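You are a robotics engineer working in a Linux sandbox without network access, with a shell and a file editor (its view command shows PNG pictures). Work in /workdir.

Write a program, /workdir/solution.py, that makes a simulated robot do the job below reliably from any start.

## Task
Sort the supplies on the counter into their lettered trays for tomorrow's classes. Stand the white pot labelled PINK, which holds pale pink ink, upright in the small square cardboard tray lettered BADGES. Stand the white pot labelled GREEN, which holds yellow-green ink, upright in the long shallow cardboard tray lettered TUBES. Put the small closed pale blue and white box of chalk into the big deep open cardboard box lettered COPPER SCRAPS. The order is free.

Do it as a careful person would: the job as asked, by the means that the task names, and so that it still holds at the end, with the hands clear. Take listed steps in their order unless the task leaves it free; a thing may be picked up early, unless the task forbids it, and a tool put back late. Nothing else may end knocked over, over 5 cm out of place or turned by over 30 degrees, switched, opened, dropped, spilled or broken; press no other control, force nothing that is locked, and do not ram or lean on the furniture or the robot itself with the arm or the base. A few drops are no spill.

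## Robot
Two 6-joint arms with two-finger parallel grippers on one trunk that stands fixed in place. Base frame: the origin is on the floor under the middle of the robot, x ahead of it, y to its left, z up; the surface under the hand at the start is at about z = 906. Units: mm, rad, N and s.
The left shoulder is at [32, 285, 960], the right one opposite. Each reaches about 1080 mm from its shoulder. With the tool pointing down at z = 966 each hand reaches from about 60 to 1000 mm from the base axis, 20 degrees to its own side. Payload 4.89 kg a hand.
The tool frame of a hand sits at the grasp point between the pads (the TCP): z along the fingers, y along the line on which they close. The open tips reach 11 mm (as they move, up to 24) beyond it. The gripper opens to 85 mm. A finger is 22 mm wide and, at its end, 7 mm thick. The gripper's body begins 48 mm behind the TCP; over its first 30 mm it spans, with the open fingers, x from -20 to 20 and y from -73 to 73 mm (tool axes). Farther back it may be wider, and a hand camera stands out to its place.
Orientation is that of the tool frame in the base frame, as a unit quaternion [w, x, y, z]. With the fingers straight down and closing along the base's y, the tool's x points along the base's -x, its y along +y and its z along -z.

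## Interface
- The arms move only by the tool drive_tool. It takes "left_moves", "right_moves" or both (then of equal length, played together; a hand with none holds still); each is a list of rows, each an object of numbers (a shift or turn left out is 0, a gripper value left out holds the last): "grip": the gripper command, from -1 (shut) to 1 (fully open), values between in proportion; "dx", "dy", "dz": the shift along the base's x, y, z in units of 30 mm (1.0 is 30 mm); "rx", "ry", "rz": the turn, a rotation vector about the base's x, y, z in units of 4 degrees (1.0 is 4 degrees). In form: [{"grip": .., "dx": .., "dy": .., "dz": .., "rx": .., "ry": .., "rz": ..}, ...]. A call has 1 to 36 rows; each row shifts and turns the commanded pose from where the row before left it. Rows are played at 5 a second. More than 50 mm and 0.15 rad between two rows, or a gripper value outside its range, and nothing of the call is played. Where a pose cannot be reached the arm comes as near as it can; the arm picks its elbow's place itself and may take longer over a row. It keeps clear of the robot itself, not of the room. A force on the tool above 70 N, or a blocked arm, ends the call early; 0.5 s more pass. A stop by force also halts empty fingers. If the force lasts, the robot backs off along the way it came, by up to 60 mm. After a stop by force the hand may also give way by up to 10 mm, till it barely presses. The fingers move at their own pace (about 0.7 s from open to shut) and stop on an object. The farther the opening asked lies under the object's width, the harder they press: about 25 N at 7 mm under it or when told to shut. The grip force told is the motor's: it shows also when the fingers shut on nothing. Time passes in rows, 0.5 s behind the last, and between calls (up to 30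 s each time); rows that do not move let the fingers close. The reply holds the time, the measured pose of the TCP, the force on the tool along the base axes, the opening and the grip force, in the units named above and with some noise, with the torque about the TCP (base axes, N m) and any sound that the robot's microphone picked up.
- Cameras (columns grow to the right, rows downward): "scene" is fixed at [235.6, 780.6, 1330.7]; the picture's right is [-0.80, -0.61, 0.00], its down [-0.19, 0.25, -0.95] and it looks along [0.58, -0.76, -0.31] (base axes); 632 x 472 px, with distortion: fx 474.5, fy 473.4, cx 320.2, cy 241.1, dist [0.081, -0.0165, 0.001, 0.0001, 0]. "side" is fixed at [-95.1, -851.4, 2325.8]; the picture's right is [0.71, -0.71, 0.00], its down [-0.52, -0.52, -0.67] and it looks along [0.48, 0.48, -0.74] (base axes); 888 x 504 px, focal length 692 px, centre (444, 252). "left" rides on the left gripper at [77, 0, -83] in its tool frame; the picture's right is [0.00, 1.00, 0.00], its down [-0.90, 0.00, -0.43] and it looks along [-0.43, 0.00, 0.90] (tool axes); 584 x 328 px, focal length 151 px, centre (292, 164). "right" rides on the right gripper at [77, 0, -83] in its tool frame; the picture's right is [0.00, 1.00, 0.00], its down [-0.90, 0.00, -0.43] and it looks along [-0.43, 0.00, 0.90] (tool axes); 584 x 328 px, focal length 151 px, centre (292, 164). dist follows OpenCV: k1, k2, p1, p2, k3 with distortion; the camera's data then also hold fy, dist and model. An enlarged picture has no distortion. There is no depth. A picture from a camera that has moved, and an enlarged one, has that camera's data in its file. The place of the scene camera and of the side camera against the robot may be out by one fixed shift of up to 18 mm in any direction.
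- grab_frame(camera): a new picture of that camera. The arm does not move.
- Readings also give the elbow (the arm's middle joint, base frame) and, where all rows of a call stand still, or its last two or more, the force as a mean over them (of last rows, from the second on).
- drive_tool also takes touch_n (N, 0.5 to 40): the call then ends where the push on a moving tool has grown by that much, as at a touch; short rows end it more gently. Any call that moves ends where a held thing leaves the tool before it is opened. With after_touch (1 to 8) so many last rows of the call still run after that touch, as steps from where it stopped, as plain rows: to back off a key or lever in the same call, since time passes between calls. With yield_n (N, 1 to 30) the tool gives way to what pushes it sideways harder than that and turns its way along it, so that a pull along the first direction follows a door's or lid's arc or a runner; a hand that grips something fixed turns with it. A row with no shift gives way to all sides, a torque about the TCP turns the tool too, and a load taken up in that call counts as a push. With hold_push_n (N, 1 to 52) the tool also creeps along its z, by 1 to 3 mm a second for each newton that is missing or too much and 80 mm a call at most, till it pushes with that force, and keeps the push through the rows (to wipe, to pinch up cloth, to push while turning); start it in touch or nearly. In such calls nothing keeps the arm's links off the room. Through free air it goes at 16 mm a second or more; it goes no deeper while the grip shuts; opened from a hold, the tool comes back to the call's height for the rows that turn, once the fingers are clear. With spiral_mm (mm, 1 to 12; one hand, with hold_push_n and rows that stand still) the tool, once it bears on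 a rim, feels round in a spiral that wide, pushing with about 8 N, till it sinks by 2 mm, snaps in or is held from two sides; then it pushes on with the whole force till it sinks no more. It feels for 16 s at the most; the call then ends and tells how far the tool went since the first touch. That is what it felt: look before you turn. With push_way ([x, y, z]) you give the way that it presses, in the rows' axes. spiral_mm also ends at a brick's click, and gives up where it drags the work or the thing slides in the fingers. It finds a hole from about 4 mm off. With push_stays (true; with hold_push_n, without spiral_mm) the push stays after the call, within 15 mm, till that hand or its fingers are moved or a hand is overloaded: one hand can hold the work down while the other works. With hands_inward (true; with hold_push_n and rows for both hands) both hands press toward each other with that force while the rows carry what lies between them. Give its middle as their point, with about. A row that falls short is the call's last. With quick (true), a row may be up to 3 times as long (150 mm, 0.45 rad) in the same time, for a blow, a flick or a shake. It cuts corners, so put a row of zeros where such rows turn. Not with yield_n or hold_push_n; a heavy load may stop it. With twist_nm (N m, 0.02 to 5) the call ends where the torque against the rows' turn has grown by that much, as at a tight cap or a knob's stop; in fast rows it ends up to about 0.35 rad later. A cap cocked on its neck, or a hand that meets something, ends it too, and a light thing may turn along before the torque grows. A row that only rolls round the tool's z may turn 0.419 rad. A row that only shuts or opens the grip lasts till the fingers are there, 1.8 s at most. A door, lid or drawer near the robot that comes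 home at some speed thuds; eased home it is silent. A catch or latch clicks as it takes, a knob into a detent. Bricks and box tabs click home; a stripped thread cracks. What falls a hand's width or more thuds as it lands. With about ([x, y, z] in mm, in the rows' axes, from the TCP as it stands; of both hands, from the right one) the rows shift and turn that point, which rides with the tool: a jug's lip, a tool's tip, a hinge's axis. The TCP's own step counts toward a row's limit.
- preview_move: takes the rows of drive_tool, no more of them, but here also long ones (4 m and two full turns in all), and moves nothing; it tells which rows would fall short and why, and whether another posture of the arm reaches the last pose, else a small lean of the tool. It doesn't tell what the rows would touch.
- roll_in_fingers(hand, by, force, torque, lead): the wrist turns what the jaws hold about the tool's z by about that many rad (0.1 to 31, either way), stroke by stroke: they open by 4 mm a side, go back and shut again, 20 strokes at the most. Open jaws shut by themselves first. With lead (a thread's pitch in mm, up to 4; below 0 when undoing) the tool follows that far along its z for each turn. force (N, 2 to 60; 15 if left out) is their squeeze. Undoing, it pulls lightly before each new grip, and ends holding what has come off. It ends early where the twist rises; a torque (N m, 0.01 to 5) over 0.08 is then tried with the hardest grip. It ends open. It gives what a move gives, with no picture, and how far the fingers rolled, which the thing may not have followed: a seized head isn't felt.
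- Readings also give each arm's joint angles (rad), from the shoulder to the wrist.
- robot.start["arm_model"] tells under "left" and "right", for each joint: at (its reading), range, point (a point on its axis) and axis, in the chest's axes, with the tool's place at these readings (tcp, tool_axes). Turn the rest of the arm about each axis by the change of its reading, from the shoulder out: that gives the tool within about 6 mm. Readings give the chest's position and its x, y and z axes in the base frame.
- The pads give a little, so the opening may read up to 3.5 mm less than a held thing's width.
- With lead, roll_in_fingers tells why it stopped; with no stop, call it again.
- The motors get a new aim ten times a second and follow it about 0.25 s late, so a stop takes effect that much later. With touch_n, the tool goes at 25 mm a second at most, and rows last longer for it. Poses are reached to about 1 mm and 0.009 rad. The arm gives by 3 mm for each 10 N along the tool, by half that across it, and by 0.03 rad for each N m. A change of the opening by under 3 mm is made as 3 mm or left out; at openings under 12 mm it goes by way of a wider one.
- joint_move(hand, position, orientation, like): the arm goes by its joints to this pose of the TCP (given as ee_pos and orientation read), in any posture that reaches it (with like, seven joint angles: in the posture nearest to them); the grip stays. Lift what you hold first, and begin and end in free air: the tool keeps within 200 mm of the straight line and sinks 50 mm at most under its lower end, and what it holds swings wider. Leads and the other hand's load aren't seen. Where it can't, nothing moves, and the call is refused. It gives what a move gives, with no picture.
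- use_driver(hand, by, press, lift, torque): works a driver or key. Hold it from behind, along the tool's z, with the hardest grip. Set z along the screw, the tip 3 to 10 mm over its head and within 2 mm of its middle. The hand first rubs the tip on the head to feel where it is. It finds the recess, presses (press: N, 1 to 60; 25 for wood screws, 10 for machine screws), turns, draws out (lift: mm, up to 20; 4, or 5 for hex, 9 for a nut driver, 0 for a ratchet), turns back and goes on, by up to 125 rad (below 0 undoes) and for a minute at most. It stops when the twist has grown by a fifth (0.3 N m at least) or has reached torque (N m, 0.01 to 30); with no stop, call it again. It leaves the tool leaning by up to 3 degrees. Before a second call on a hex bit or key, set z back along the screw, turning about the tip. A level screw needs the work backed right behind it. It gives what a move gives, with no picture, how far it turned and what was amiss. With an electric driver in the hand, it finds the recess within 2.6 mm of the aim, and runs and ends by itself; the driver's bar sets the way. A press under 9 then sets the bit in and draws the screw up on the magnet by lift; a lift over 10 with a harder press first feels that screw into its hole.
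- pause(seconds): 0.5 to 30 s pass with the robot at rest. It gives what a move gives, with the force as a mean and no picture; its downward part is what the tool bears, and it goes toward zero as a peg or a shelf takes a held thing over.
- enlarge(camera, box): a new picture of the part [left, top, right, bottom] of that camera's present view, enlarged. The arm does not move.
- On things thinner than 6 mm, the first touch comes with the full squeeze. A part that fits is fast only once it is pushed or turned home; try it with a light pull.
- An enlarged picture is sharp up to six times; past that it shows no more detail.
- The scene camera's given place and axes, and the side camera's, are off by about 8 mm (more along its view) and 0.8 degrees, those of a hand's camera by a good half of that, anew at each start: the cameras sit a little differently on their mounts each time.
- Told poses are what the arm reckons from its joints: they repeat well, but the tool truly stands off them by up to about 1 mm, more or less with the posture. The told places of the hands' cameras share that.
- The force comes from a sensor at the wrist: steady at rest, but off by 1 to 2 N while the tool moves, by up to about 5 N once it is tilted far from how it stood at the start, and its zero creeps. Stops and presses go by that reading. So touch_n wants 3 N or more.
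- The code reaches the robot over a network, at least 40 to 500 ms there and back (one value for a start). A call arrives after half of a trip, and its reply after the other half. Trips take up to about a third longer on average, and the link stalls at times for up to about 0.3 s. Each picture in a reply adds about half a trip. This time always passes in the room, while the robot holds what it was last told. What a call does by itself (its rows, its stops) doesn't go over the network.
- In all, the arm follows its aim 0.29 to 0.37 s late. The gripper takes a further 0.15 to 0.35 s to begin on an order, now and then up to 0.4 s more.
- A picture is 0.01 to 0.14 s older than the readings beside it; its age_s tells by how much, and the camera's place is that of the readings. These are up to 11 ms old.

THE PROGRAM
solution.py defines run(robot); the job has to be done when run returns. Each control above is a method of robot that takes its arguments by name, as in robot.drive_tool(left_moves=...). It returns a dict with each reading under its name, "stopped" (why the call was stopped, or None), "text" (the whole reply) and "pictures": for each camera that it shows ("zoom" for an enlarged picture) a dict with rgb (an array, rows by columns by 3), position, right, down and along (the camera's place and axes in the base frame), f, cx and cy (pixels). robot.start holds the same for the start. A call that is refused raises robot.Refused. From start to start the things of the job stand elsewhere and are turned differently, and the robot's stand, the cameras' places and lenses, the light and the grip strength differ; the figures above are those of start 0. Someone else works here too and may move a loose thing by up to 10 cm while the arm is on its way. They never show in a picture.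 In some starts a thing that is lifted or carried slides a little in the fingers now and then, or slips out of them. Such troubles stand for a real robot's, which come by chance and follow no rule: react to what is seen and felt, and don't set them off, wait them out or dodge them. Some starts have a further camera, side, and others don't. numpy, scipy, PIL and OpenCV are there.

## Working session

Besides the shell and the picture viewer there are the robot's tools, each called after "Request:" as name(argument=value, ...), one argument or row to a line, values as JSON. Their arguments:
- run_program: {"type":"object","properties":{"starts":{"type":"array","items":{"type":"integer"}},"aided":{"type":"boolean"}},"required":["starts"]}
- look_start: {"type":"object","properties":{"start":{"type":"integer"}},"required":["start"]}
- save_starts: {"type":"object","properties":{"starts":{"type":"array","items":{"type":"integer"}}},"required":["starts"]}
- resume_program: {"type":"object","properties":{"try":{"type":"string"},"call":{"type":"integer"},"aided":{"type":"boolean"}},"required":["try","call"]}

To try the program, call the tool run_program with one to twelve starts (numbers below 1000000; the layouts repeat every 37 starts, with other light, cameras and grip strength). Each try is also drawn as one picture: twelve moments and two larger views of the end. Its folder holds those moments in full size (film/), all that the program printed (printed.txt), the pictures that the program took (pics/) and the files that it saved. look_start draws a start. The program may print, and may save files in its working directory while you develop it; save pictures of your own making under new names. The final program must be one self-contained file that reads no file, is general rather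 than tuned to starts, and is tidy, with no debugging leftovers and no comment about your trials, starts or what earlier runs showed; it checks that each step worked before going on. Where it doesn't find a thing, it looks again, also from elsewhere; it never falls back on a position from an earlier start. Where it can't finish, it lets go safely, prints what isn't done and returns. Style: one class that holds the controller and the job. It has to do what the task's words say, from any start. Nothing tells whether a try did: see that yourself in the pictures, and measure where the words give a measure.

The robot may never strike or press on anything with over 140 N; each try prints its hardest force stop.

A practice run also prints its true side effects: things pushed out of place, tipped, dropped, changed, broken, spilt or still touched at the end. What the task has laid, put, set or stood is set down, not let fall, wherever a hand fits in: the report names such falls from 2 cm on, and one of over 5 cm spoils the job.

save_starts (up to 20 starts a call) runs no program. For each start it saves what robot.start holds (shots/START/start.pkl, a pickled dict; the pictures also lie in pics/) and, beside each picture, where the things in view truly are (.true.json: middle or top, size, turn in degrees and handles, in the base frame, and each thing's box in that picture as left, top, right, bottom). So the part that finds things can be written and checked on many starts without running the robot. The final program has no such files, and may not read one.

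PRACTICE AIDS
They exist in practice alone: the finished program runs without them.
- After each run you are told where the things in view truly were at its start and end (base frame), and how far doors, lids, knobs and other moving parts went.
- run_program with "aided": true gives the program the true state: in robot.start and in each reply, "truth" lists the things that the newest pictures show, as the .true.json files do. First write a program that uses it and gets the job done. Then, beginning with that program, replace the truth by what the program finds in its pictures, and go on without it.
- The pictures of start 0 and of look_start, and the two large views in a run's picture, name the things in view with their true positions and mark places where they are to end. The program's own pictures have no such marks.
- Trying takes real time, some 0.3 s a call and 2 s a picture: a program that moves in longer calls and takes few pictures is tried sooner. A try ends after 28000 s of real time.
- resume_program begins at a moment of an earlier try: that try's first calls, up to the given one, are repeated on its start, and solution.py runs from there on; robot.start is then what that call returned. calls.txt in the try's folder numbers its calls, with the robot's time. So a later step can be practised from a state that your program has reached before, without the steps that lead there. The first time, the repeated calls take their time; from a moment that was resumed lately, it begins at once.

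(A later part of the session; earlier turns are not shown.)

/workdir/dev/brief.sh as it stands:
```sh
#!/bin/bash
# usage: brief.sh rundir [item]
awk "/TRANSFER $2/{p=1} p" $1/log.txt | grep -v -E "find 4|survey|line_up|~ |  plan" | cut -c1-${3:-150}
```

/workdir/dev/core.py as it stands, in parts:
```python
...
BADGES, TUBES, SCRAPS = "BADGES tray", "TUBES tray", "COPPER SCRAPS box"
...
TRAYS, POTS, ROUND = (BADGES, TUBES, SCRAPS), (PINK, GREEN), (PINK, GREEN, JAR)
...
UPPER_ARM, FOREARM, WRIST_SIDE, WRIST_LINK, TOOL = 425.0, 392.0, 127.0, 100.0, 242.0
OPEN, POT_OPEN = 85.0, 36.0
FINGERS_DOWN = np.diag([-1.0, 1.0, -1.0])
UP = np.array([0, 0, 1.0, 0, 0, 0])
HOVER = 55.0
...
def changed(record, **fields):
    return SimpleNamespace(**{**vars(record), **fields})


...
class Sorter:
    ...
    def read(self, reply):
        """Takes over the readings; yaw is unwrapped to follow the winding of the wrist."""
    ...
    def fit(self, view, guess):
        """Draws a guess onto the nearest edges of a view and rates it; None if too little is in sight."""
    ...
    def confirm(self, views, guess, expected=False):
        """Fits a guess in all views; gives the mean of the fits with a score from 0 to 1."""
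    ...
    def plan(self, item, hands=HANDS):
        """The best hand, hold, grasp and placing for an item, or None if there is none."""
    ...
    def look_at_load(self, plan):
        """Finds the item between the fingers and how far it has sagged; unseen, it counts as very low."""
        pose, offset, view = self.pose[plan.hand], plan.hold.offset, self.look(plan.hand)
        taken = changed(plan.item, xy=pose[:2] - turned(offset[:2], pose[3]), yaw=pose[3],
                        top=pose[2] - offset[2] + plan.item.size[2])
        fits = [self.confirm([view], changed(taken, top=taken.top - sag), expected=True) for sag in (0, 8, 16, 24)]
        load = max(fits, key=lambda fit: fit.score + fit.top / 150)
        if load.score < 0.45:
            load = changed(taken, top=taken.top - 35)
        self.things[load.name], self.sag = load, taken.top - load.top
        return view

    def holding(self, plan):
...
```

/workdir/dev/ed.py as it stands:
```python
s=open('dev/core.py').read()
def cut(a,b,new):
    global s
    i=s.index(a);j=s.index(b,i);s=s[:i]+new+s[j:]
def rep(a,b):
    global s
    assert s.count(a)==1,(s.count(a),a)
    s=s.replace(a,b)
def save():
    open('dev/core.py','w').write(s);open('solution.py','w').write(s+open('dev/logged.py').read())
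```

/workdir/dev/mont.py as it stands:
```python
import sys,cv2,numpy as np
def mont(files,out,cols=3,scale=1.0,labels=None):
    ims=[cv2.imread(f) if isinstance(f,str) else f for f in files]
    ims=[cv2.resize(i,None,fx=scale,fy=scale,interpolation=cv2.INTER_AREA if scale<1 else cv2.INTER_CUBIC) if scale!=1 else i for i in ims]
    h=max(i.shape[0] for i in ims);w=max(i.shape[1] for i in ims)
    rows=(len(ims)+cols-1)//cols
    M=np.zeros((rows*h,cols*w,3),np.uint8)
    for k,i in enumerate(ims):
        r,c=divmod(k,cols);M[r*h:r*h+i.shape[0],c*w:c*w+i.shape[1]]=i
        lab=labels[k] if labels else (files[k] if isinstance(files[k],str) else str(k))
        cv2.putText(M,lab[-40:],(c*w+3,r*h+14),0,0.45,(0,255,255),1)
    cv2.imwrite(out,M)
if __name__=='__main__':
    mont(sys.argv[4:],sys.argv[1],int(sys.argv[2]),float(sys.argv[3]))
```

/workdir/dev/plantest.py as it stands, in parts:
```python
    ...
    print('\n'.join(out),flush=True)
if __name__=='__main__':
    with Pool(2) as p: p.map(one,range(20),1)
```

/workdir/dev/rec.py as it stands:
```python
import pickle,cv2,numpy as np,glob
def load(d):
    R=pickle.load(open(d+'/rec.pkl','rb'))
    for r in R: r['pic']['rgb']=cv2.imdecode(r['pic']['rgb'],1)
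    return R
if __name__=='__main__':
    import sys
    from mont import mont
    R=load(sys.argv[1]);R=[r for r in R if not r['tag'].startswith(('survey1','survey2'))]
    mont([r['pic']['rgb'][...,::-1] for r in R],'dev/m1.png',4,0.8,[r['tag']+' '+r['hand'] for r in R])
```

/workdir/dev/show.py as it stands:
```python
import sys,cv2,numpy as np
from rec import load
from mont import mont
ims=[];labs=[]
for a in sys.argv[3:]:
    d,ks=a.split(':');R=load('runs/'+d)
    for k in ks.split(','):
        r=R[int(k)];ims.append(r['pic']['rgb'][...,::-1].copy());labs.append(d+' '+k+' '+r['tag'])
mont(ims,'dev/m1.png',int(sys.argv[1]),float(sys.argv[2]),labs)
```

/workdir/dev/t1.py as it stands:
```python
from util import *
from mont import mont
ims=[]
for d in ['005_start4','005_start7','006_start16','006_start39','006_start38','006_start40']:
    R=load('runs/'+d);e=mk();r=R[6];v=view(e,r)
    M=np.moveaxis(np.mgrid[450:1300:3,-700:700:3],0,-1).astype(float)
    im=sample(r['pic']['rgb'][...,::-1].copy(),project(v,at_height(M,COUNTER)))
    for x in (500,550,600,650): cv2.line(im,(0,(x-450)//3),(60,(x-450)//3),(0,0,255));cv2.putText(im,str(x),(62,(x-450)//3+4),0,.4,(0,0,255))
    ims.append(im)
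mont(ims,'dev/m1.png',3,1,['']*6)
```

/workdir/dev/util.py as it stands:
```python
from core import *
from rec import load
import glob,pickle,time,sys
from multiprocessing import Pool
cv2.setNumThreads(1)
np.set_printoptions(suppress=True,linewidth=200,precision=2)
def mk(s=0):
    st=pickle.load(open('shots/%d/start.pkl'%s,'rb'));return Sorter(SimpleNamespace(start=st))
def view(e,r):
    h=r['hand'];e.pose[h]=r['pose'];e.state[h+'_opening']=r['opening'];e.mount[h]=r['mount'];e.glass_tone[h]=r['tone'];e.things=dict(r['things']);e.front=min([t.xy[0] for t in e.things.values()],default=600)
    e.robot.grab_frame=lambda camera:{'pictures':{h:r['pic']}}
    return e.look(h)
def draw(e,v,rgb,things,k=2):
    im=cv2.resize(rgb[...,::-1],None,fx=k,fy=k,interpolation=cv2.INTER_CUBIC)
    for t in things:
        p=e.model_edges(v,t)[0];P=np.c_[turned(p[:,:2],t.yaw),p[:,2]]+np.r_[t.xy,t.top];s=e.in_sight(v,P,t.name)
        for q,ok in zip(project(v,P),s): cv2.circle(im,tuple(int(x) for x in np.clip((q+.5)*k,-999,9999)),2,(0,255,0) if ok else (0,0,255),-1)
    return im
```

```bash
cd /workdir && dev/brief.sh runs/009_start17 PINK 120| awk '/TRANSFER chalk/{exit} 1' | grep -v " o 36\| o 85"; echo =====;  dev/brief.sh runs/009_start19 PINK 120 | grep -v " o 36\| o 85" | head -22; echo ====; dev/brief.sh runs/009_start39 chalk 120 | grep load
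```

```text
TRANSFER PINK pot
98.2 l [ 630.  171. 1260.] [ 0.    0.45 -0.  ] Fz 0.7 o 35.7 0.0
105.1 l [ 675.   -2. 1041.] [-2.7  -0.35  0.06] Fz 0.4 o 35.7 0.2
    find 1 PINK pot [699. -40.] 0 h80 score 0.98 seen 0.74 err [ 1.1 -0.3] 0.0
107.0 l [ 677.   -3. 1034.] [-2.71 -0.35  0.05] Fz 0.5 o 35.7 0.1
110.6 l [677.  -2. 986.] [-2.7  -0.35  0.06] Fz 0.6 o 35.7 0.1
  pic 23 look_at_load left    load PINK pot sag 35.0 true -0.8 score 0.98 err [35.9 69.4] 0.0
114.2 l [ 677.   -2. 1041.] [-2.7  -0.35  0.06] Fz 0.1 o 35.7 0.1
121.1 l [ 630.  170. 1260.] [-0.    0.45 -0.  ] Fz 0.3 o 35.7 0.0
TRANSFER PINK pot
146.6 l [ 644.  -72. 1041.] [-2.71 -0.35  0.06] Fz 0.4 o 35.7 0.0
    find 1 PINK pot [ 663. -110.] -0 h80 score 0.90 seen 0.76 err [ 0.4 -0.3] 0.0
148.5 l [ 642.  -72. 1033.] [-2.7  -0.35  0.06] Fz 0.2 o 35.7 0.2
152.1 l [642. -72. 987.] [-2.7  -0.35  0.07] Fz 0.7 o 35.7 0.0
  pic 29 look_at_load left    load PINK pot sag 0.4 true 0.6 score 0.87 err [0.6 1.1] 0.0
154.5 l [642. -72. 986.] [-2.7  -0.35  0.06] Fz 0.5 o 5.1 33.4
156.2 l [ 642.  -71. 1009.] [-2.7  -0.35  0.07] Fz -0.2 o 2.7 28.5
  pic 30 look_at_load left    load PINK pot sag 8.5 true 22.4 score 0.78 err [-5.1  8.4] 0.0
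158.5 l [ 698.  -30. 1016.] [-2.62 -0.35  0.06] Fz -0.8 o 3.3 30.4
  pic 31 look_at_load left    load PINK pot sag 24.2 true 26.2 score 0.93 err [1.  0.6] 0.0
PUT DOWN
160.9 l [ 697.  -30. 1009.] [-2.62 -0.35  0.06] Fz -1.1 o 2.7 30.9
   !! ['touch']
   !! ['touch']
=====
TRANSFER PINK pot
93.9 r [ 480. -480. 1200.] [ 0.01  0.31 -0.  ] Fz -0.8 o 35.9 0.2
    find 1 PINK pot [682. -80.] 0 h80 score 0.95 seen 0.74 err [1.6 0.6] 0.0
  pic 23 look_at_load left    load PINK pot sag -0.4 true 0.4 score 0.88 err [0.2 0.3] 0.0
110.1 l [ 643. -102.  986.] [ 2.2  -0.63 -0.06] Fz -0.8 o 7.2 21.6
111.8 l [ 643. -103. 1007.] [ 2.2  -0.63 -0.06] Fz -2.1 o 2.9 17.5
  pic 24 look_at_load left    load PINK pot sag 16.3 true 20.8 score 0.99 err [-2.3  0.1] 0.0
PUT DOWN
   !! ['touch']
115.3 l [ 643. -103. 1007.] [ 2.2  -0.64 -0.06] Fz -1.8 o 35.9 0.1
117.1 l [ 643. -102. 1062.] [ 2.2  -0.63 -0.06] Fz -1.9 o 35.9 0.2
123.6 l [ 630.  170. 1261.] [-0.    0.45  0.  ] Fz -0.3 o 35.9 0.2
123.6 r [ 630. -270. 1261.] [-0.    0.45 -0.  ] Fz 0.1 o 35.9 0.1
TRANSFER PINK pot
141.7 r [ 481. -479. 1200.] [0.01 0.31 0.01] Fz -0.2 o 35.9 0.0
149.6 l [ 648. -106. 1041.] [ 2.2  -0.63 -0.06] Fz -0.8 o 35.9 0.0
149.6 r [ 480. -480. 1200.] [0.01 0.31 0.01] Fz 0.3 o 35.9 0.0
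    find 1 PINK pot [688. -83.] 126 h80 score 0.94 seen 0.72 err [1.7 0.7] 0.0
151.4 l [ 649. -106. 1033.] [ 2.2  -0.63 -0.06] Fz -1.2 o 35.9 0.1
155.0 l [ 649. -106.  986.] [ 2.2  -0.63 -0.06] Fz -0.8 o 35.9 0.2
  pic 30 look_at_load left    load PINK pot sag -0.7 true -0.3 score 0.85 err [1.3 1.1] 0.0
157.3 l [ 649. -106.  986.] [ 2.2  -0.63 -0.06] Fz -0.7 o 6.8 21.8
====
  pic 37 look_at_load left    load chalk box sag 0.6 true 1.1 score 0.91 err [ 0.5 -0.6] 0.6
  pic 38 look_at_load left    load chalk box sag 0.9 true 1.1 score 0.88 err [ 1.2 -0.5] 0.4
  pic 39 look_at_load left    load chalk box sag 0.9 true 0.2 score 0.92 err [ 0.9 -0.5] 0.1
  pic 40 look_at_load left    load chalk box sag 1.0 true 0.6 score 0.95 err [ 1.4 -0.3] 0.4
  pic 41 look_at_load left    load chalk box sag 1.0 true 1.1 score 0.95 err [0.8 0.1] 0.5
  pic 42 look_at_load left    load chalk box sag 0.8 true 1.3 score 0.95 err [1.7 0.2] 0.4
  pic 43 look_at_load left    load chalk box sag 1.0 true 0.3 score 0.94 err [0.8 0.2] 0.3
  pic 44 look_at_load left    load chalk box sag 1.0 true 1.2 score 0.96 err [1.2 0.6] 0.5
  pic 45 look_at_load left    load chalk box sag 0.8 true 0.6 score 0.92 err [1.4 1. ] 0.3
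  pic 46 look_at_load left    load chalk box sag 0.8 true 0.6 score 0.92 err [1.4 1. ] 0.2
  pic 47 look_at_load left    load chalk box sag 1.1 true 1.4 score 0.96 err [1.  0.7] 0.4
```

```bash
cd /workdir && cat > dev/sagtest.py <<'EOF'
from util import *
def one(d):
    R=load(d);e=mk();out=[]
    for k,r in enumerate(R):
        tag,_,n=r['tag'].partition(' ')
        if tag in('pick_up','deliver','look_at_load') and r['truth'][n].tilt<10 and n in POTS:
            v=view(e,r);t=r['truth'][n];t=changed(t,top=t.z+t.size[2]/2+.3)
            for sag in(0,6,14,22):
                taken=changed(t,top=t.top+sag);F=[]
                for s in (0,8,16,24):
                    f=changed(taken,top=taken.top-s);row=[]
                    for _ in range(3): f=e.confirm([v],f,True);row.append((taken.top-f.top,f.score))
                    F.append(row)
                out.append((n[:3],sag,np.array(F)))
    return out
if __name__=='__main__':
    with Pool(2) as p: O=sum(p.map(one,sorted(glob.glob('runs/00[569]_*'))),[])
    for it in range(3):
      for prior in (150,300,1000):
        row=[]
        for key in sorted({o[:2] for o in O}):
            a=np.array([F[np.argmax(F[:,it,1]-F[:,it,0]/prior),it,0]-s for n,s,F in O if (n,s)==key]);row.append('%s%d %.0f..%.0f'%(*key,a.min(),a.max()))
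        print(it+1,prior,len(a),' '.join(row))
EOF
python3 dev/sagtest.py; for d in runs/00[569]_*; do awk '/TRANSFER/{if(s)print s; s=$2} / o [0-9]\.[0-9] /{s=s" "$(NF-1)} END{print s}' $d/log.txt | grep -v chalk | tr '\n' '|'; echo; done; python3 dev/show.py 2 1 009_start17:29,30,31 009_start19:24
```

```text
1 150 59 GRE0 -1..8 GRE6 -6..9 GRE14 -6..9 GRE22 -6..4 PIN0 -1..8 PIN6 -6..3 PIN14 -14..3 PIN22 -22..3
1 300 59 GRE0 -1..8 GRE6 -6..9 GRE14 -6..9 GRE22 -6..4 PIN0 -1..8 PIN6 -6..9 PIN14 -14..9 PIN22 -22..3
1 1000 59 GRE0 -1..8 GRE6 -5..9 GRE14 -5..9 GRE22 -5..4 PIN0 -1..8 PIN6 -6..10 PIN14 -14..10 PIN22 -22..3
2 150 59 GRE0 -1..8 GRE6 -5..9 GRE14 -13..9 GRE22 -13..5 PIN0 -2..8 PIN6 -6..9 PIN14 -14..9 PIN22 -22..4
2 300 59 GRE0 -1..8 GRE6 -5..9 GRE14 -13..9 GRE22 -13..5 PIN0 -2..8 PIN6 -6..9 PIN14 -14..9 PIN22 -22..4
2 1000 59 GRE0 -1..8 GRE6 -5..9 GRE14 -13..9 GRE22 -13..5 PIN0 -2..8 PIN6 -6..9 PIN14 -14..9 PIN22 -22..4
3 150 59 GRE0 -1..8 GRE6 -5..9 GRE14 -14..9 GRE22 -14..6 PIN0 -2..8 PIN6 -6..9 PIN14 -14..9 PIN22 -22..4
3 300 59 GRE0 -1..8 GRE6 -5..9 GRE14 -5..9 GRE22 -5..6 PIN0 -2..8 PIN6 -6..9 PIN14 -14..9 PIN22 -22..4
3 1000 59 GRE0 -1..8 GRE6 -4..9 GRE14 -4..9 GRE22 -4..6 PIN0 -2..8 PIN6 -6..9 PIN14 -14..9 PIN22 -22..4
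GREEN 6.7 6.5 6.5 6.5 6.5|PINK 5.5 5.5 5.5 5.5 5.5|
GREEN 5.5 5.5 5.5 5.5 5.5|PINK 7.3 7.3 7.3 7.3 7.3|
GREEN 6.4 6.4 6.4 6.4 6.4|PINK 5.6 5.6 5.6 5.6 5.6|
GREEN 6.1 6.1 6.1 6.1 6.1|PINK 6.1 6.1 6.1 6.1|
GREEN 4.8 4.8 4.8 4.8 4.8|PINK 5.6 5.6 5.6 5.6 5.6|
GREEN 5.7 5.7 5.7 5.7 5.7|PINK 6.5 6.5 6.5 6.5 6.5|
GREEN 4.9 4.9 4.9 4.9 4.9|PINK 6.5 6.5 6.5 6.5 6.5|
GREEN 6.0 6.0 6.0 6.0 6.0|PINK 5.1 5.1 5.1 5.1 5.1|
GREEN 6.1 6.1 6.1 6.1 6.1|PINK 7.2 6.8 6.5 6.5 6.5|
GREEN 5.9 5.9 5.9 5.9 5.9|PINK 5.9 5.9 5.9 5.9 5.9|
GREEN 6.0 6.0 6.0 6.0 6.0|PINK 6.0 6.0 6.0 6.0 6.0|
GREEN 5.2 4.4 4.4 4.4 4.4|PINK 6.4 6.4 6.0 6.0|
GREEN 5.2 5.2 5.2 5.2 5.2|PINK 5.6 5.6 5.6 5.6 5.6|
GREEN 6.0 6.0 5.7 5.1 5.1 5.1 5.1 5.1 5.1|PINK|PINK 5.1 2.7 3.3 2.7|PINK 5.7 5.7 5.7 5.1 4.8 4.8 4.8 4.8 4.8|
GREEN 6.1 6.1 6.1 6.1 6.1 6.1 6.1 6.1 6.1|PINK 6.5 6.5 6.5 6.5 6.5 6.5 6.5 6.5|
GREEN 6.1 6.1 6.1 6.1 6.1 6.1 6.1|PINK 7.2 2.9|PINK 6.8 6.8 6.8 6.1 6.1 6.1 6.1 6.1 6.1|
GREEN 5.2 5.2 5.2 5.2 5.2 5.2 5.2 5.2 5.2|PINK 6.8 6.4 6.4 6.4 6.4 6.4 6.4 6.4 6.4|
```

View /workdir/dev/m1.png

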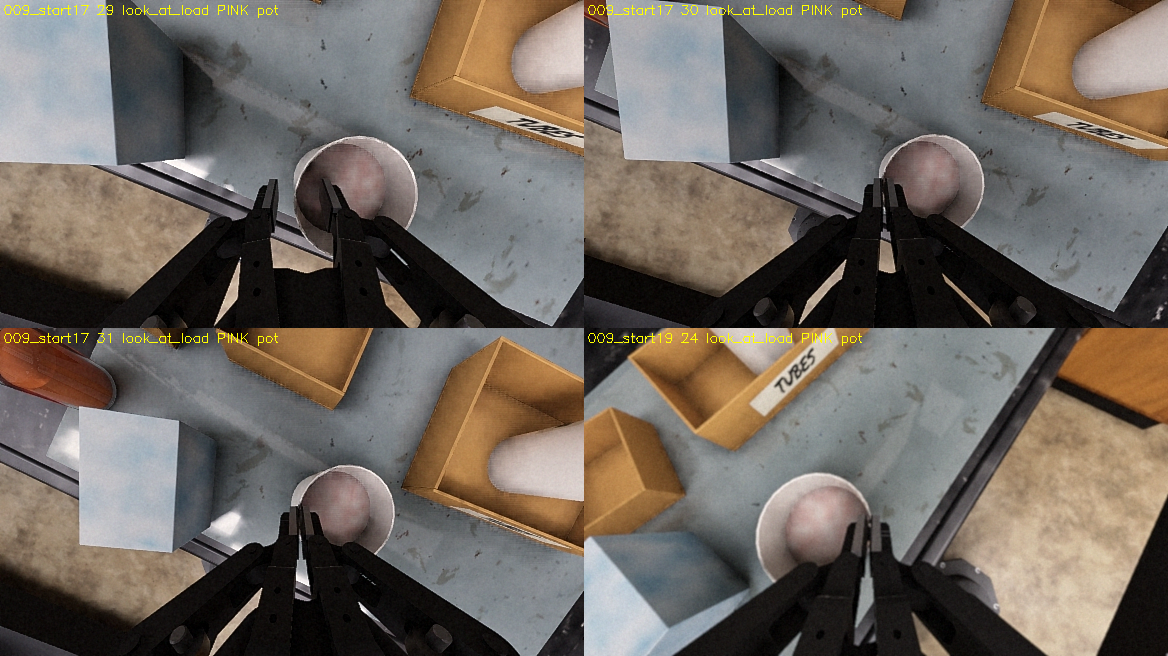

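```bash
cd /workdir && python3 - <<'EOF'
s=open('dev/sagtest.py').read()
s=s.replace("for _ in range(3): f=e.confirm([v],f,True);row.append((taken.top-f.top,f.score))","for _ in range(1): f=e.confirm([v],f,True);row.append((taken.top-f.top,f.score,np.linalg.norm(f.xy-taken.xy)))")
s=s.replace("taken=changed(t,top=t.top+sag)","taken=changed(t,top=t.top+sag,xy=t.xy+np.random.normal(0,1.2,2))").replace(" and n in POTS","")
i=s.index("    for it in range(3)")
s=s[:i]+'''    for pen in (15,30,60):
      for prior in (150,300,1000):
        row=[]
        for key in sorted({o[:2] for o in O}):
            a=np.array([F[np.argmax(F[:,0,1]-F[:,0,0]/prior-F[:,0,2]/pen),0,0]-s for n,s,F in O if (n,s)==key]);row.append('%s%d %.0f..%.0f'%(key[0][0],key[1],a.min(),a.max()))
        print(pen,prior,' '.join(row))
'''
open('dev/sagtest.py','w').write(s)
EOF
python3 dev/sagtest.py
```

```text
15 150 G0 -1..8 G6 -6..3 G14 -6..3 G22 -6..3 P0 -1..1 P6 -6..3 P14 -14..3 P22 -22..3 c0 -1..6 c6 -2..4 c14 -1..4 c22 -22..4
15 300 G0 -1..8 G6 -6..3 G14 -6..3 G22 -6..4 P0 -1..7 P6 -6..3 P14 -14..3 P22 -22..3 c0 -1..6 c6 -2..4 c14 -1..4 c22 -1..4
15 1000 G0 -1..8 G6 -6..3 G14 -6..3 G22 -6..4 P0 -1..7 P6 -6..3 P14 -14..3 P22 -22..3 c0 -1..6 c6 -2..4 c14 -1..4 c22 -1..4
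30 150 G0 -1..8 G6 -6..3 G14 -6..4 G22 -6..4 P0 -1..1 P6 -6..3 P14 -14..3 P22 -22..3 c0 -1..6 c6 -2..4 c14 -1..4 c22 -22..4
30 300 G0 -1..8 G6 -6..3 G14 -6..4 G22 -6..4 P0 -1..1 P6 -6..3 P14 -14..3 P22 -22..3 c0 -1..6 c6 -2..4 c14 -1..4 c22 -1..4
30 1000 G0 -1..8 G6 -6..3 G14 -6..4 G22 -6..4 P0 -1..1 P6 -6..3 P14 -14..3 P22 -22..3 c0 -1..6 c6 -2..4 c14 -1..4 c22 -1..4
60 150 G0 -1..8 G6 -6..9 G14 -6..9 G22 -6..4 P0 -1..1 P6 -6..3 P14 -14..3 P22 -22..3 c0 -1..6 c6 -2..4 c14 -1..4 c22 -1..4
60 300 G0 -1..8 G6 -6..9 G14 -6..9 G22 -6..4 P0 -1..8 P6 -6..3 P14 -14..3 P22 -22..3 c0 -1..6 c6 -2..4 c14 -1..4 c22 -1..4
60 1000 G0 -1..8 G6 -6..9 G14 -6..9 G22 -6..4 P0 -1..8 P6 -6..3 P14 -14..3 P22 -22..3 c0 -1..6 c6 -2..4 c14 -1..4 c22 -1..4
```

```bash
cd /workdir && python3 - <<'EOF'
s=open('dev/sagtest.py').read()
s=s.replace("out.append((n[:3],sag,np.array(F)))","""out.append((n[:3],sag,np.array(F)));F=np.array(F)[:,0];i=np.argmax(F[:,1]-F[:,0]/300-F[:,2]/30)
                if abs(F[i,0]-sag)>8:
                    print(d,k,n,sag,F.tolist().__repr__()[:0],F.round(2).tolist())
                    f=e.confirm([v],changed(taken,top=taken.top-8*i),True);cv2.imwrite('dev/m1.png',draw(e,v,r['pic']['rgb'],[f],3)[200:800,500:1300])""")
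s=s[:s.index("    for pen in")]
open('dev/t1.py','w').write(s)
EOF
python3 dev/t1.py
```

```text
runs/009_start17 23 PINK pot 14  [[0.0, 0.0, 0.0], [8.0, 0.0, 0.0], [16.0, 0.0, 0.0], [24.0, 0.0, 0.0]]
runs/009_start17 23 PINK pot 22  [[0.0, 0.0, 0.0], [8.0, 0.0, 0.0], [16.0, 0.0, 0.0], [24.0, 0.0, 0.0]]
```

```bash
cd /workdir && python3 - <<'EOF'
import sys;sys.path.insert(0,'dev')
from ed import *
rep("load = max(fits, key=lambda fit: fit.score + fit.top / 150)","load = max(fits, key=lambda fit: fit.score + fit.top / 300 - np.linalg.norm(fit.xy - taken.xy) / 30)")
rep('''            load = changed(taken, top=taken.top - 35)
''','''            load = changed(taken, top=taken.top - 35)
        elif self.state[plan.hand + "_opening"] < RIM_PINCH:
            load.top = min(load.top, taken.top - 18)
''')
rep('''OPEN, POT_OPEN = 85.0, 36.0
''','''OPEN, POT_OPEN = 85.0, 36.0
RIM_PINCH = 3.6  # the jaws come this close only where they have no more of a pot than its rim
''')
save()
EOF
```

```text
(no output)
```

Request:
run_program(
  starts=[41,42,43,44,45,46,47,48,49,50,51,52],
  aided=true,
)

```text
start 41: the program ran to its end; ended at 289 s after 128 calls; force stops 0; side effects: none; picture: runs/010_start41/film.png
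truly, at the start (base frame, mm): mixing pot middle [775.0, -147.0, 946.0], turned 160.0 degrees; badge box top [886.0, 99.0, 910.0], turned -2.0 degrees; mixing pot middle [690.0, -428.0, 946.0], turned -173.0 degrees; tube box top [1063.0, -322.0, 910.0], turned 95.0 degrees; chalk box middle [658.0, 17.0, 943.0], turned -147.0 degrees; pigment jar middle [705.0, 261.0, 953.0], turned 180.0 degrees; badge box middle [886.0, 99.0, 926.0], turned -2.0 degrees
truly, at the end (base frame, mm): mixing pot middle [887.0, 98.0, 950.0], turned -177.0 degrees; badge box top [886.0, 99.0, 910.0], turned -2.0 degrees; mixing pot middle [1065.0, -328.0, 950.0], turned -164.0 degrees; tube box top [1063.0, -322.0, 910.0], turned 95.0 degrees; chalk box middle [952.0, 318.0, 952.0], turned -152.0 degrees; pigment jar middle [705.0, 261.0, 953.0], turned 180.0 degrees; stirring stick middle [830.0, -630.0, 902.0], turned -175.0 degrees; badge box middle [886.0, 99.0, 926.0], turned -2.0 degrees
{'PINK pot': 1, 'GREEN pot': 1, 'chalk box': 1} Done: both pots and the chalk box are in their trays.

start 42: the program ran to its end; ended at 240 s after 109 calls; force stops 0; side effects: none; picture: runs/010_start42/film.png
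truly, at the start (base frame, mm): mixing pot middle [696.0, -153.0, 946.0], turned 87.0 degrees; badge box top [991.0, -21.0, 910.0], turned -179.0 degrees; mixing pot middle [772.0, -311.0, 946.0], turned -144.0 degrees; tube box top [1087.0, -331.0, 910.0], turned -103.0 degrees; chalk box middle [648.0, 129.0, 943.0], turned -77.0 degrees; small cardboard box top [950.0, 320.0, 910.0], turned 180.0 degrees; pigment jar middle [705.0, 261.0, 953.0], turned 180.0 degrees
truly, at the end (base frame, mm): mixing pot middle [992.0, -19.0, 950.0], turned 96.0 degrees; badge box top [991.0, -21.0, 910.0], turned -179.0 degrees; mixing pot middle [1086.0, -360.0, 950.0], turned -134.0 degrees; tube box top [1087.0, -331.0, 910.0], turned -103.0 degrees; chalk box middle [952.0, 321.0, 952.0], turned -23.0 degrees; pigment jar middle [705.0, 261.0, 953.0], turned 180.0 degrees
{'PINK pot': 1, 'GREEN pot': 1, 'chalk box': 1} Done: both pots and the chalk box are in their trays.

start 43: the program ran to its end; ended at 203 s after 99 calls; force stops 0; side effects: none; picture: runs/010_start43/film.png
truly, at the start (base frame, mm): mixing pot middle [805.0, -19.0, 946.0], turned -84.0 degrees; badge box top [972.0, 10.0, 910.0], turned 31.0 degrees; mixing pot middle [759.0, -213.0, 946.0], turned -94.0 degrees; tube box top [984.0, -346.0, 910.0], turned 107.0 degrees; chalk box middle [665.0, 143.0, 943.0], turned -60.0 degrees; small cardboard box top [950.0, 320.0, 910.0], turned 180.0 degrees; pigment jar middle [705.0, 261.0, 953.0], turned 180.0 degrees; copper plate middle [926.0, 296.0, 914.0], turned 128.0 degrees; copper plate middle [935.0, 305.0, 912.0], turned 106.0 degrees; small cardboard box middle [950.0, 320.0, 968.0], turned 180.0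 degrees
truly, at the end (base frame, mm): mixing pot middle [969.0, 9.0, 950.0], turned -90.0 degrees; badge box top [972.0, 10.0, 910.0], turned 31.0 degrees; mixing pot middle [984.0, -346.0, 950.0], turned -95.0 degrees; tube box top [984.0, -346.0, 910.0], turned 107.0 degrees; chalk box middle [950.0, 317.0, 952.0], turned -152.0 degrees; small cardboard box top [950.0, 320.0, 910.0], turned 180.0 degrees; pigment jar middle [705.0, 261.0, 953.0], turned 180.0 degrees
{'PINK pot': 1, 'GREEN pot': 1, 'chalk box': 1} Done: both pots and the chalk box are in their trays.

start 44: the program ran to its end; ended at 218 s after 108 calls; force stops 0; side effects: none; picture: runs/010_start44/film.png
truly, at the start (base frame, mm): mixing pot middle [689.0, -141.0, 946.0], turned -23.0 degrees; badge box top [912.0, 29.0, 910.0], turned 48.0 degrees; mixing pot middle [771.0, -301.0, 946.0], turned -133.0 degrees; tube box top [1033.0, -283.0, 910.0], turned -135.0 degrees; chalk box middle [650.0, -3.0, 943.0], turned -170.0 degrees; small cardboard box top [950.0, 320.0, 910.0], turned 180.0 degrees; pigment jar middle [705.0, 261.0, 953.0], turned 180.0 degrees
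truly, at the end (base frame, mm): mixing pot middle [913.0, 29.0, 950.0], turned -17.0 degrees; badge box top [912.0, 29.0, 910.0], turned 48.0 degrees; mixing pot middle [1016.0, -307.0, 950.0], turned -141.0 degrees; tube box top [1033.0, -283.0, 910.0], turned -135.0 degrees; chalk box middle [955.0, 320.0, 952.0], turned -151.0 degrees; small cardboard box top [950.0, 320.0, 910.0], turned 180.0 degrees; pigment jar middle [705.0, 261.0, 953.0], turned 180.0 degrees
truly, parts that move: eleventh small brayer roller turns from 0 (shut) to 360 (open) degrees: -0 at the start, -0 to -0 on the way, -0 at the end
{'PINK pot': 1, 'GREEN pot': 1, 'chalk box': 1} Done: both pots and the chalk box are in their trays.

start 45: the program ran to its end; ended at 241 s after 110 calls; force stops 0; side effects: none; picture: runs/010_start45/film.png
truly, at the start (base frame, mm): mixing pot middle [655.0, -167.0, 946.0], turned -88.0 degrees; badge box top [1058.0, -77.0, 910.0], turned 154.0 degrees; mixing pot middle [696.0, -509.0, 946.0], turned -115.0 degrees; tube box top [969.0, -416.0, 910.0], turned 154.0 degrees; chalk box middle [724.0, 37.0, 943.0], turned 24.0 degrees; small cardboard box top [950.0, 270.0, 910.0], turned 180.0 degrees; pigment jar middle [705.0, 211.0, 953.0], turned -180.0 degrees
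truly, at the end (base frame, mm): mixing pot middle [1053.0, -84.0, 950.0], turned -88.0 degrees; badge box top [1058.0, -77.0, 910.0], turned 154.0 degrees; mixing pot middle [973.0, -419.0, 950.0], turned -110.0 degrees; tube box top [969.0, -416.0, 910.0], turned 154.0 degrees; chalk box middle [951.0, 267.0, 952.0], turned 28.0 degrees; small cardboard box top [950.0, 270.0, 910.0], turned 180.0 degrees; pigment jar middle [705.0, 211.0, 953.0], turned -180.0 degrees; small brayer middle [865.0, 519.0, 1357.0], turned 90.0 degrees
{'PINK pot': 1, 'GREEN pot': 1, 'chalk box': 1} Done: both pots and the chalk box are in their trays.

start 46: the program ran to its end; ended at 276 s after 131 calls; force stops 0; side effects: none; picture: runs/010_start46/film.png
truly, at the start (base frame, mm): mixing pot middle [655.0, -65.0, 946.0], turned -180.0 degrees; badge box top [976.0, 6.0, 910.0], turned -63.0 degrees; mixing pot middle [768.0, -193.0, 946.0], turned -168.0 degrees; tube box top [1045.0, -284.0, 910.0], turned 133.0 degrees; chalk box middle [760.0, 80.0, 943.0], turned -137.0 degrees; pigment jar middle [705.0, 261.0, 953.0], turned 180.0 degrees
truly, at the end (base frame, mm): mixing pot middle [971.0, 8.0, 950.0], turned 169.0 degrees; badge box top [976.0, 6.0, 910.0], turned -63.0 degrees; mixing pot middle [1044.0, -282.0, 950.0], turned -168.0 degrees; tube box top [1045.0, -284.0, 910.0], turned 133.0 degrees; chalk box middle [945.0, 318.0, 952.0], turned -152.0 degrees; pigment jar middle [705.0, 261.0, 953.0], turned 180.0 degrees
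{'PINK pot': 1, 'GREEN pot': 1, 'chalk box': 2} Done: both pots and the chalk box are in their trays.

start 47: the program ran to its end; ended at 293 s after 136 calls; force stops 0; side effects: none; picture: runs/010_start47/film.png
truly, at the start (base frame, mm): mixing pot middle [678.0, -263.0, 946.0], turned 24.0 degrees; badge box top [987.0, 68.0, 910.0], turned -8.0 degrees; mixing pot middle [757.0, -435.0, 946.0], turned 163.0 degrees; tube box top [1008.0, -288.0, 910.0], turned 119.0 degrees; chalk box middle [814.0, 93.0, 943.0], turned 130.0 degrees; pigment jar middle [705.0, 261.0, 953.0], turned 180.0 degrees
truly, at the end (base frame, mm): mixing pot middle [982.0, 66.0, 950.0], turned 27.0 degrees; badge box top [987.0, 68.0, 910.0], turned -8.0 degrees; mixing pot middle [978.0, -242.0, 950.0], turned 174.0 degrees; tube box top [1008.0, -288.0, 910.0], turned 119.0 degrees; chalk box middle [953.0, 314.0, 952.0], turned 156.0 degrees; pigment jar middle [705.0, 261.0, 953.0], turned 180.0 degrees
truly, parts that move: eleventh small brayer roller turns from 0 (shut) to 360 (open) degrees: -0 at the start, -0 to -0 on the way, -0 at the end; tenth small brayer roller turns from 0 (shut) to 360 (open) degrees: 0 at the start, 0 to 0 on the way, 0 at the end
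{'PINK pot': 1, 'GREEN pot': 1, 'chalk box': 2} Done: both pots and the chalk box are in their trays.

start 48: the program ran to its end; ended at 217 s after 102 calls; force stops 0; side effects: none; picture: runs/010_start48/film.png
truly, at the start (base frame, mm): mixing pot middle [642.0, -188.0, 946.0], turned 86.0 degrees; badge box top [867.0, 9.0, 910.0], turned -12.0 degrees; mixing pot middle [804.0, -371.0, 946.0], turned -155.0 degrees; tube box top [1039.0, -269.0, 910.0], turned 119.0 degrees; chalk box middle [655.0, 164.0, 943.0], turned -172.0 degrees; pigment jar middle [705.0, 261.0, 953.0], turned 180.0 degrees; badge box middle [867.0, 9.0, 926.0], turned -12.0 degrees
truly, at the end (base frame, mm): mixing pot middle [871.0, 8.0, 950.0], turned 96.0 degrees; badge box top [867.0, 9.0, 910.0], turned -12.0 degrees; mixing pot middle [1045.0, -269.0, 950.0], turned -143.0 degrees; tube box top [1039.0, -269.0, 910.0], turned 119.0 degrees; chalk box middle [954.0, 319.0, 952.0], turned -152.0 degrees; pigment jar middle [705.0, 261.0, 953.0], turned 180.0 degrees; badge box middle [867.0, 9.0, 926.0], turned -12.0 degrees
{'PINK pot': 1, 'GREEN pot': 1, 'chalk box': 1} Done: both pots and the chalk box are in their trays.

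start 49: the program ran to its end; ended at 242 s after 108 calls; force stops 0; side effects: none; picture: runs/010_start49/film.png
truly, at the start (base frame, mm): mixing pot middle [655.0, -137.0, 946.0], turned 122.0 degrees; badge box top [946.0, 84.0, 910.0], turned 84.0 degrees; mixing pot middle [699.0, -414.0, 946.0], turned -139.0 degrees; tube box top [1001.0, -249.0, 910.0], turned 54.0 degrees; chalk box middle [739.0, 65.0, 943.0], turned 31.0 degrees; small cardboard box top [950.0, 320.0, 910.0], turned 180.0 degrees; pigment jar middle [705.0, 261.0, 953.0], turned 180.0 degrees
truly, at the end (base frame, mm): mixing pot middle [955.0, 84.0, 950.0], turned 140.0 degrees; badge box top [948.0, 83.0, 910.0], turned 83.0 degrees; mixing pot middle [987.0, -273.0, 950.0], turned -130.0 degrees; tube box top [1001.0, -249.0, 910.0], turned 54.0 degrees; chalk box middle [957.0, 318.0, 952.0], turned 28.0 degrees; small cardboard box top [950.0, 320.0, 910.0], turned 180.0 degrees; pigment jar middle [705.0, 261.0, 953.0], turned 180.0 degrees
truly, parts that move: eleventh small brayer roller turns from 0 (shut) to 360 (open) degrees: -0 at the start, -0 to -0 on the way, -0 at the end
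{'PINK pot': 1, 'GREEN pot': 1, 'chalk box': 1} Done: both pots and the chalk box are in their trays.

start 50: the program ran to its end; ended at 301 s after 144 calls; force stops 0; side effects: none; picture: runs/010_start50/film.png
truly, at the start (base frame, mm): mixing pot middle [732.0, -205.0, 946.0], turned 1.0 degrees; badge box top [980.0, 11.0, 910.0], turned -119.0 degrees; mixing pot middle [856.0, -466.0, 946.0], turned -1.0 degrees; tube box top [1045.0, -239.0, 910.0], turned -11.0 degrees; chalk box middle [734.0, -18.0, 943.0], turned -37.0 degrees; small cardboard box top [1000.0, 270.0, 910.0], turned 180.0 degrees; pigment jar middle [755.0, 211.0, 953.0], turned 180.0 degrees
truly, at the end (base frame, mm): mixing pot middle [987.0, 6.0, 950.0], turned 17.0 degrees; badge box top [981.0, 10.0, 910.0], turned -119.0 degrees; mixing pot middle [989.0, -230.0, 950.0], turned 9.0 degrees; tube box top [1045.0, -239.0, 910.0], turned -11.0 degrees; chalk box middle [1032.0, 269.0, 951.0], turned 3.0 degrees; small cardboard box top [1000.0, 270.0, 910.0], turned 180.0 degrees; pigment jar middle [755.0, 211.0, 953.0], turned 180.0 degrees
{'PINK pot': 1, 'GREEN pot': 1, 'chalk box': 3} Done: both pots and the chalk box are in their trays.

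start 51: the program ran to its end; ended at 206 s after 112 calls; force stops 0; side effects: none; picture: runs/010_start51/film.png
truly, at the start (base frame, mm): mixing pot middle [640.0, -291.0, 946.0], turned -171.0 degrees; badge box top [920.0, 21.0, 910.0], turned 129.0 degrees; mixing pot middle [778.0, -246.0, 946.0], turned 141.0 degrees; tube box top [1043.0, -318.0, 910.0], turned -116.0 degrees; chalk box middle [692.0, 52.0, 943.0], turned -9.0 degrees; pigment jar middle [705.0, 261.0, 953.0], turned 180.0 degrees
truly, at the end (base frame, mm): mixing pot middle [926.0, 21.0, 950.0], turned -150.0 degrees; badge box top [920.0, 21.0, 910.0], turned 129.0 degrees; mixing pot middle [1026.0, -372.0, 950.0], turned 137.0 degrees; tube box top [1043.0, -318.0, 910.0], turned -116.0 degrees; chalk box middle [987.0, 321.0, 951.0], turned 20.0 degrees; small cardboard box top [950.0, 320.0, 910.0], turned 180.0 degrees; pigment jar middle [705.0, 261.0, 953.0], turned 180.0 degrees
{'PINK pot': 1, 'GREEN pot': 1, 'chalk box': 1} Done: both pots and the chalk box are in their trays.

start 52: the program ran to its end; ended at 191 s after 105 calls; force stops 0; side effects: none; picture: runs/010_start52/film.png
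truly, at the start (base frame, mm): mixing pot middle [849.0, -153.0, 946.0], turned 10.0 degrees; badge box top [922.0, 54.0, 910.0], turned -25.0 degrees; mixing pot middle [789.0, -297.0, 946.0], turned 131.0 degrees; tube box top [1018.0, -415.0, 910.0], turned 179.0 degrees; chalk box middle [722.0, 72.0, 943.0], turned -27.0 degrees; small cardboard box top [950.0, 320.0, 910.0], turned 180.0 degrees; pigment jar middle [705.0, 261.0, 953.0], turned -180.0 degrees; copper plate middle [926.0, 297.0, 914.0], turned 128.0 degrees; small cardboard box middle [950.0, 320.0, 968.0], turned 180.0 degrees; copper plate middle [934.0, 306.0, 912.0], turned 106.0 degrees; badge box middle [922.0, 54.0, 926.0], turned -25.0 degrees
truly, at the end (base frame, mm): mixing pot middle [922.0, 54.0, 950.0], turned 33.0 degrees; badge box top [922.0, 54.0, 910.0], turned -25.0 degrees; mixing pot middle [994.0, -414.0, 950.0], turned 138.0 degrees; tube box top [1018.0, -415.0, 910.0], turned 179.0 degrees; chalk box middle [985.0, 321.0, 951.0], turned 20.0 degrees; small cardboard box top [950.0, 320.0, 910.0], turned 180.0 degrees; pigment jar middle [705.0, 261.0, 953.0], turned -180.0 degrees
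{'PINK pot': 1, 'GREEN pot': 1, 'chalk box': 1} Done: both pots and the chalk box are in their trays.
```

```bash
cd /workdir && cat > dev/anom.py <<'EOF'
import sys,re,glob
for d in sorted(glob.glob('runs/'+sys.argv[1]+'*'),key=lambda d:int(d.split('start')[1])):
    out=[];cur='';t=''
    for l in open(d+'/log.txt'):
        l=l.strip()
        if re.match(r'\d+\.\d [lr] ',l): t=l.split()[0]
        if l.startswith('TRANSFER'): cur=l[9:]
        bad=l.startswith('PUT') or (l.startswith('!!') and l!="!! ['touch']") or 'None' in l or l.startswith('Not done')
        if l.startswith('~') and (not l.startswith('~ '+cur) or int(re.search(r'tilt (\d+)',l)[1])>5): bad=True
        m=re.search(r'load .* sag (\S+) (?:true (\S+))?',l)
        if m and (float(m[1])>10 or m[2] and abs(float(m[1])-float(m[2]))>7): bad=True
        m=re.match(r'find 4 (.*?) \[.*score (\S+) seen \S+(?: err \[(.*)\])?',l)
        if m and (float(m[2])<(.42 if 'jar' in m[1] else .57) or m[3] and max(abs(float(x)) for x in m[3].split())>7): bad=True
        m=re.match(r'find 1 (.*?) \[.*score (\S+) seen \S+(?: err \[(.*)\])?',l)
        if m and (m[1]!=cur or float(m[2])<.75 or m[3] and max(abs(float(x)) for x in m[3].split())>3): bad=True
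        if bad: out.append('   %s %s: %s'%(cur[:3],t,l[:130]))
    if out: print(d);print('\n'.join(out[:14]))
EOF
python3 dev/anom.py 010
```

```text
runs/010_start41
   GRE 39.9: find 1 BADGES tray [891. 106.] 87 h40 score 0.56 seen 0.74 err [5.  7.5] -0.9
   cha 232.5: find 4 BADGES tray [1169.  335.] 38 h40 score 0.66 seen 0.64 err [282.9 235.7] 39.6
   cha 232.5: plan PINK pot None
   cha 252.8: find 4 pigment jar [1080. -535.] -0 h95 score 0.19 seen 2.41 err [ 374.7 -796.1] 0.0
   cha 252.8: find 4 BADGES tray [1170.  332.] 34 h40 score 0.22 seen 0.28 err [284. 233.] 35.8
   cha 272.4: find 4 BADGES tray [889.  95.] 88 h40 score 0.49 seen 3.33 err [ 3.1 -4.1] 0.1
   cha 279.5: find 4 BADGES tray [1169.  334.] 38 h40 score 0.81 seen 0.64 err [283.  235.4] 39.7
   cha 279.5: plan PINK pot None
runs/010_start46
   cha 184.3: pic 40 look_at_load left    load chalk box sag 25.2 true 28.8 score 0.81 err [-0.4  0.6] -1.1
   cha 184.3: PUT DOWN
   cha 275.5: find 4 chalk box [938. 317.] -151 h75 score 0.80 seen 2.46 err [-7.3 -0.6] 0.8
runs/010_start47
   PIN 153.2: find 4 BADGES tray [986.  67.] 83 h40 score 0.54 seen 3.02 err [-1.4 -0.7] 0.6
   cha 198.7: !! ['stopped in row 7 (left hand): the held thing left the tool; the commanded pose is now the measured one']
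   cha 209.2: find 4 BADGES tray [986.  67.] 82 h40 score 0.55 seen 2.98 err [-1.2 -0.6] 0.4
   cha 276.9: ~ chalk box [950. 316. 961.] 158.0 tilt 6 rel [ 14.   0. -26.]
runs/010_start48
   cha 186.1: pic 39 look_at_load left    load chalk box sag 6.9 true -0.3 score 0.99 err [2.1 2. ] -0.6
runs/010_start49
   PIN 116.3: find 1 PINK pot [ 655. -140.] -0 h80 score 0.83 seen 0.76 err [ 0.1 -3.1] 0.0
   PIN 152.2: ~ BADGES tray [948.  83. 910.] 83.0 tilt 0 rel [ -4.  43. -85.]
   PIN 160.9: find 4 BADGES tray [956.  84.] 84 h40 score 0.67 seen 3.33 err [8.4 0.6] 1.4
   cha 239.5: find 4 BADGES tray [956.  84.] 84 h40 score 0.69 seen 3.36 err [7.6 1.3] 1.4
runs/010_start50
   cha 177.4: pic 38 look_at_load left    load chalk box sag 21.6 true 22.0 score 0.91 err [ 2.  -0.8] -0.3
   cha 177.4: PUT DOWN
   cha 224.7: !! ['stopped in row 7 (left hand): the held thing left the tool; the commanded pose is now the measured one']
   cha 299.6: find 4 chalk box [1019.  267.] 2 h75 score 0.73 seen 2.93 err [-12.7  -2.3] -0.5
runs/010_start51
    7.0: find 4 TUBES tray [1051. -320.] 64 h50 score 0.74 seen 3.72 err [ 8.1 -2. ] 0.3
   GRE 74.9: find 4 TUBES tray [1052. -320.] 64 h50 score 0.79 seen 3.17 err [ 8.8 -1.7] 0.4
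   PIN 143.1: find 4 GREEN pot [1033. -373.] -152 h80 score 0.73 seen 2.61 err [ 7.4 -1.1] 0.0
   PIN 143.1: find 4 TUBES tray [1052. -320.] 64 h50 score 0.76 seen 3.21 err [ 8.7 -1.6] 0.5
   cha 205.5: find 4 GREEN pot [1034. -373.] -152 h80 score 0.71 seen 2.63 err [ 7.7 -0.8] 0.0
   cha 205.5: find 4 TUBES tray [1052. -319.] 64 h50 score 0.77 seen 3.21 err [ 9.  -1.4] 0.5
   cha 205.5: find 4 BADGES tray [927.  20.] 39 h40 score 0.68 seen 3.38 err [ 7.4 -0.8] 0.0
runs/010_start52
   GRE 34.9: find 1 GREEN pot [ 727. -262.] 0 h80 score 0.65 seen 0.46 err [ 1.2 -2.2] 0.0
```

```bash
cd /workdir && awk '/TRANSFER PINK/{p=1} p' runs/010_start49/log.txt | grep -v "find 4" | sed -n '20,42p' | cut -c1-130; grep "find 4 BADGES" runs/010_start41/log.txt | cut -c1-100; cat > dev/t1.py <<'EOF'
from util import *
from mont import mont
R=load('runs/010_start41');e=mk();ks=[k for k,r in enumerate(R) if r['tag'].startswith('survey')][12:16];ims=[]
for k in ks:
    r=R[k];v=view(e,r);t=changed(r['truth'][BADGES],top=946.);g=changed(t,xy=np.array([1169.,335]),yaw=np.radians(38))
    F=[e.fit(v,x) for x in(t,g)];print(k,[f and (round(f.match,2),round(f.seen,2)) for f in F])
    ims.append(draw(e,v,r['pic']['rgb'],[f for f in F if f],2)[50:600,200:1000])
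mont(ims,'dev/m1.png',2,.8)
EOF
python3 dev/t1.py
```

```text
  pic 28 look_at_load left    load PINK pot sag 0.6 true 0.3 score 0.91 err [ 0.8 -2.1] 0.0
136.2 l [ 866.   43. 1065.] [-2.58 -0.5   0.07] Fz -3.1 o 5.1 20.4
      ~ PINK pot [ 896.   11. 1023.] 135.0 tilt 4 rel [ -8.  43. -42.]
  pic 29 look_at_load left    load PINK pot sag 1.0 true 1.5 score 0.91 err [-0.4 -2.6] 0.0
139.3 l [ 921.  116. 1066.] [-2.5  -0.49  0.06] Fz -3.0 o 5.1 20.6
      ~ PINK pot [ 954.   86. 1023.] 140.0 tilt 3 rel [ -8.  44. -43.]
  pic 30 look_at_load left    load PINK pot sag 0.6 true 2.2 score 0.89 err [-1.5 -1. ] 0.0
  pic 31 look_at_load left    load PINK pot sag 0.6 true 2.2 score 0.89 err [-1.3 -0.7] 0.0
142.1 l [ 920.  115. 1065.] [-2.5  -0.49  0.06] Fz -3.1 o 5.1 20.0
      ~ PINK pot [ 952.   85. 1023.] 140.0 tilt 3 rel [ -8.  44. -42.]
  pic 32 look_at_load left    load PINK pot sag 0.5 true 2.0 score 0.90 err [-0.9 -0.7] 0.0
146.6 l [ 919.  115. 1002.] [-2.5  -0.49  0.06] Fz -2.7 o 5.1 20.5
      ~ PINK pot [952.  85. 960.] 140.0 tilt 3 rel [ -8.  43. -42.]
148.8 l [920. 115. 995.] [-2.5  -0.49  0.06] Fz -1.7 o 5.1 21.2
   !! ['touch']
      ~ PINK pot [952.  85. 952.] 140.0 tilt 3 rel [ -8.  44. -43.]
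150.3 l [920. 115. 995.] [-2.5  -0.49  0.06] Fz -2.2 o 5.1 21.0
   !! ['touch']
152.2 l [920. 115. 995.] [-2.5  -0.49  0.06] Fz 0.4 o 36.0 0.0
      ~ PINK pot [955.  84. 950.] 140.0 tilt 0 rel [-10.  46. -45.]
      ~ BADGES tray [948.  83. 910.] 83.0 tilt 0 rel [ -4.  43. -85.]
154.2 l [ 920.  115. 1050.] [-2.5  -0.49  0.06] Fz -0.8 o 36.0 0.1
160.9 l [ 630.  170. 1260.] [-0.    0.45  0.01] Fz -0.1 o 36.0 0.1
    find 4 BADGES tray [888.  96.] 88 h40 score 0.73 seen 3.94 err [ 1.8 -2.7] -0.1
    find 4 BADGES tray [888.  96.] 88 h40 score 0.74 seen 3.93 err [ 1.7 -2.7] -0.2
    find 4 BADGES tray [888.  97.] 88 h40 score 0.66 seen 3.32 err [ 1.8 -2. ] 0.2
    find 4 BADGES tray [1169.  335.] 38 h40 score 0.66 seen 0.64 err [282.9 235.7] 39.6
    find 4 BADGES tray [1170.  332.] 34 h40 score 0.22 seen 0.28 err [284. 233.] 35.8
    find 4 BADGES tray [889.  95.] 88 h40 score 0.49 seen 3.33 err [ 3.1 -4.1] 0.1
    find 4 BADGES tray [1169.  334.] 38 h40 score 0.81 seen 0.64 err [283.  235.4] 39.7
    find 4 BADGES tray [889.  97.] 88 h40 score 0.64 seen 3.34 err [ 2.7 -2.3] -0.4
47 [(np.float64(0.76), np.float64(0.86)), None]
48 [(np.float64(0.78), np.float64(0.86)), None]
49 [(np.float64(0.49), np.float64(0.82)), (np.float64(0.73), np.float64(0.35))]
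50 [(np.float64(0.6), np.float64(0.73)), (np.float64(0.9), np.float64(0.28))]
```

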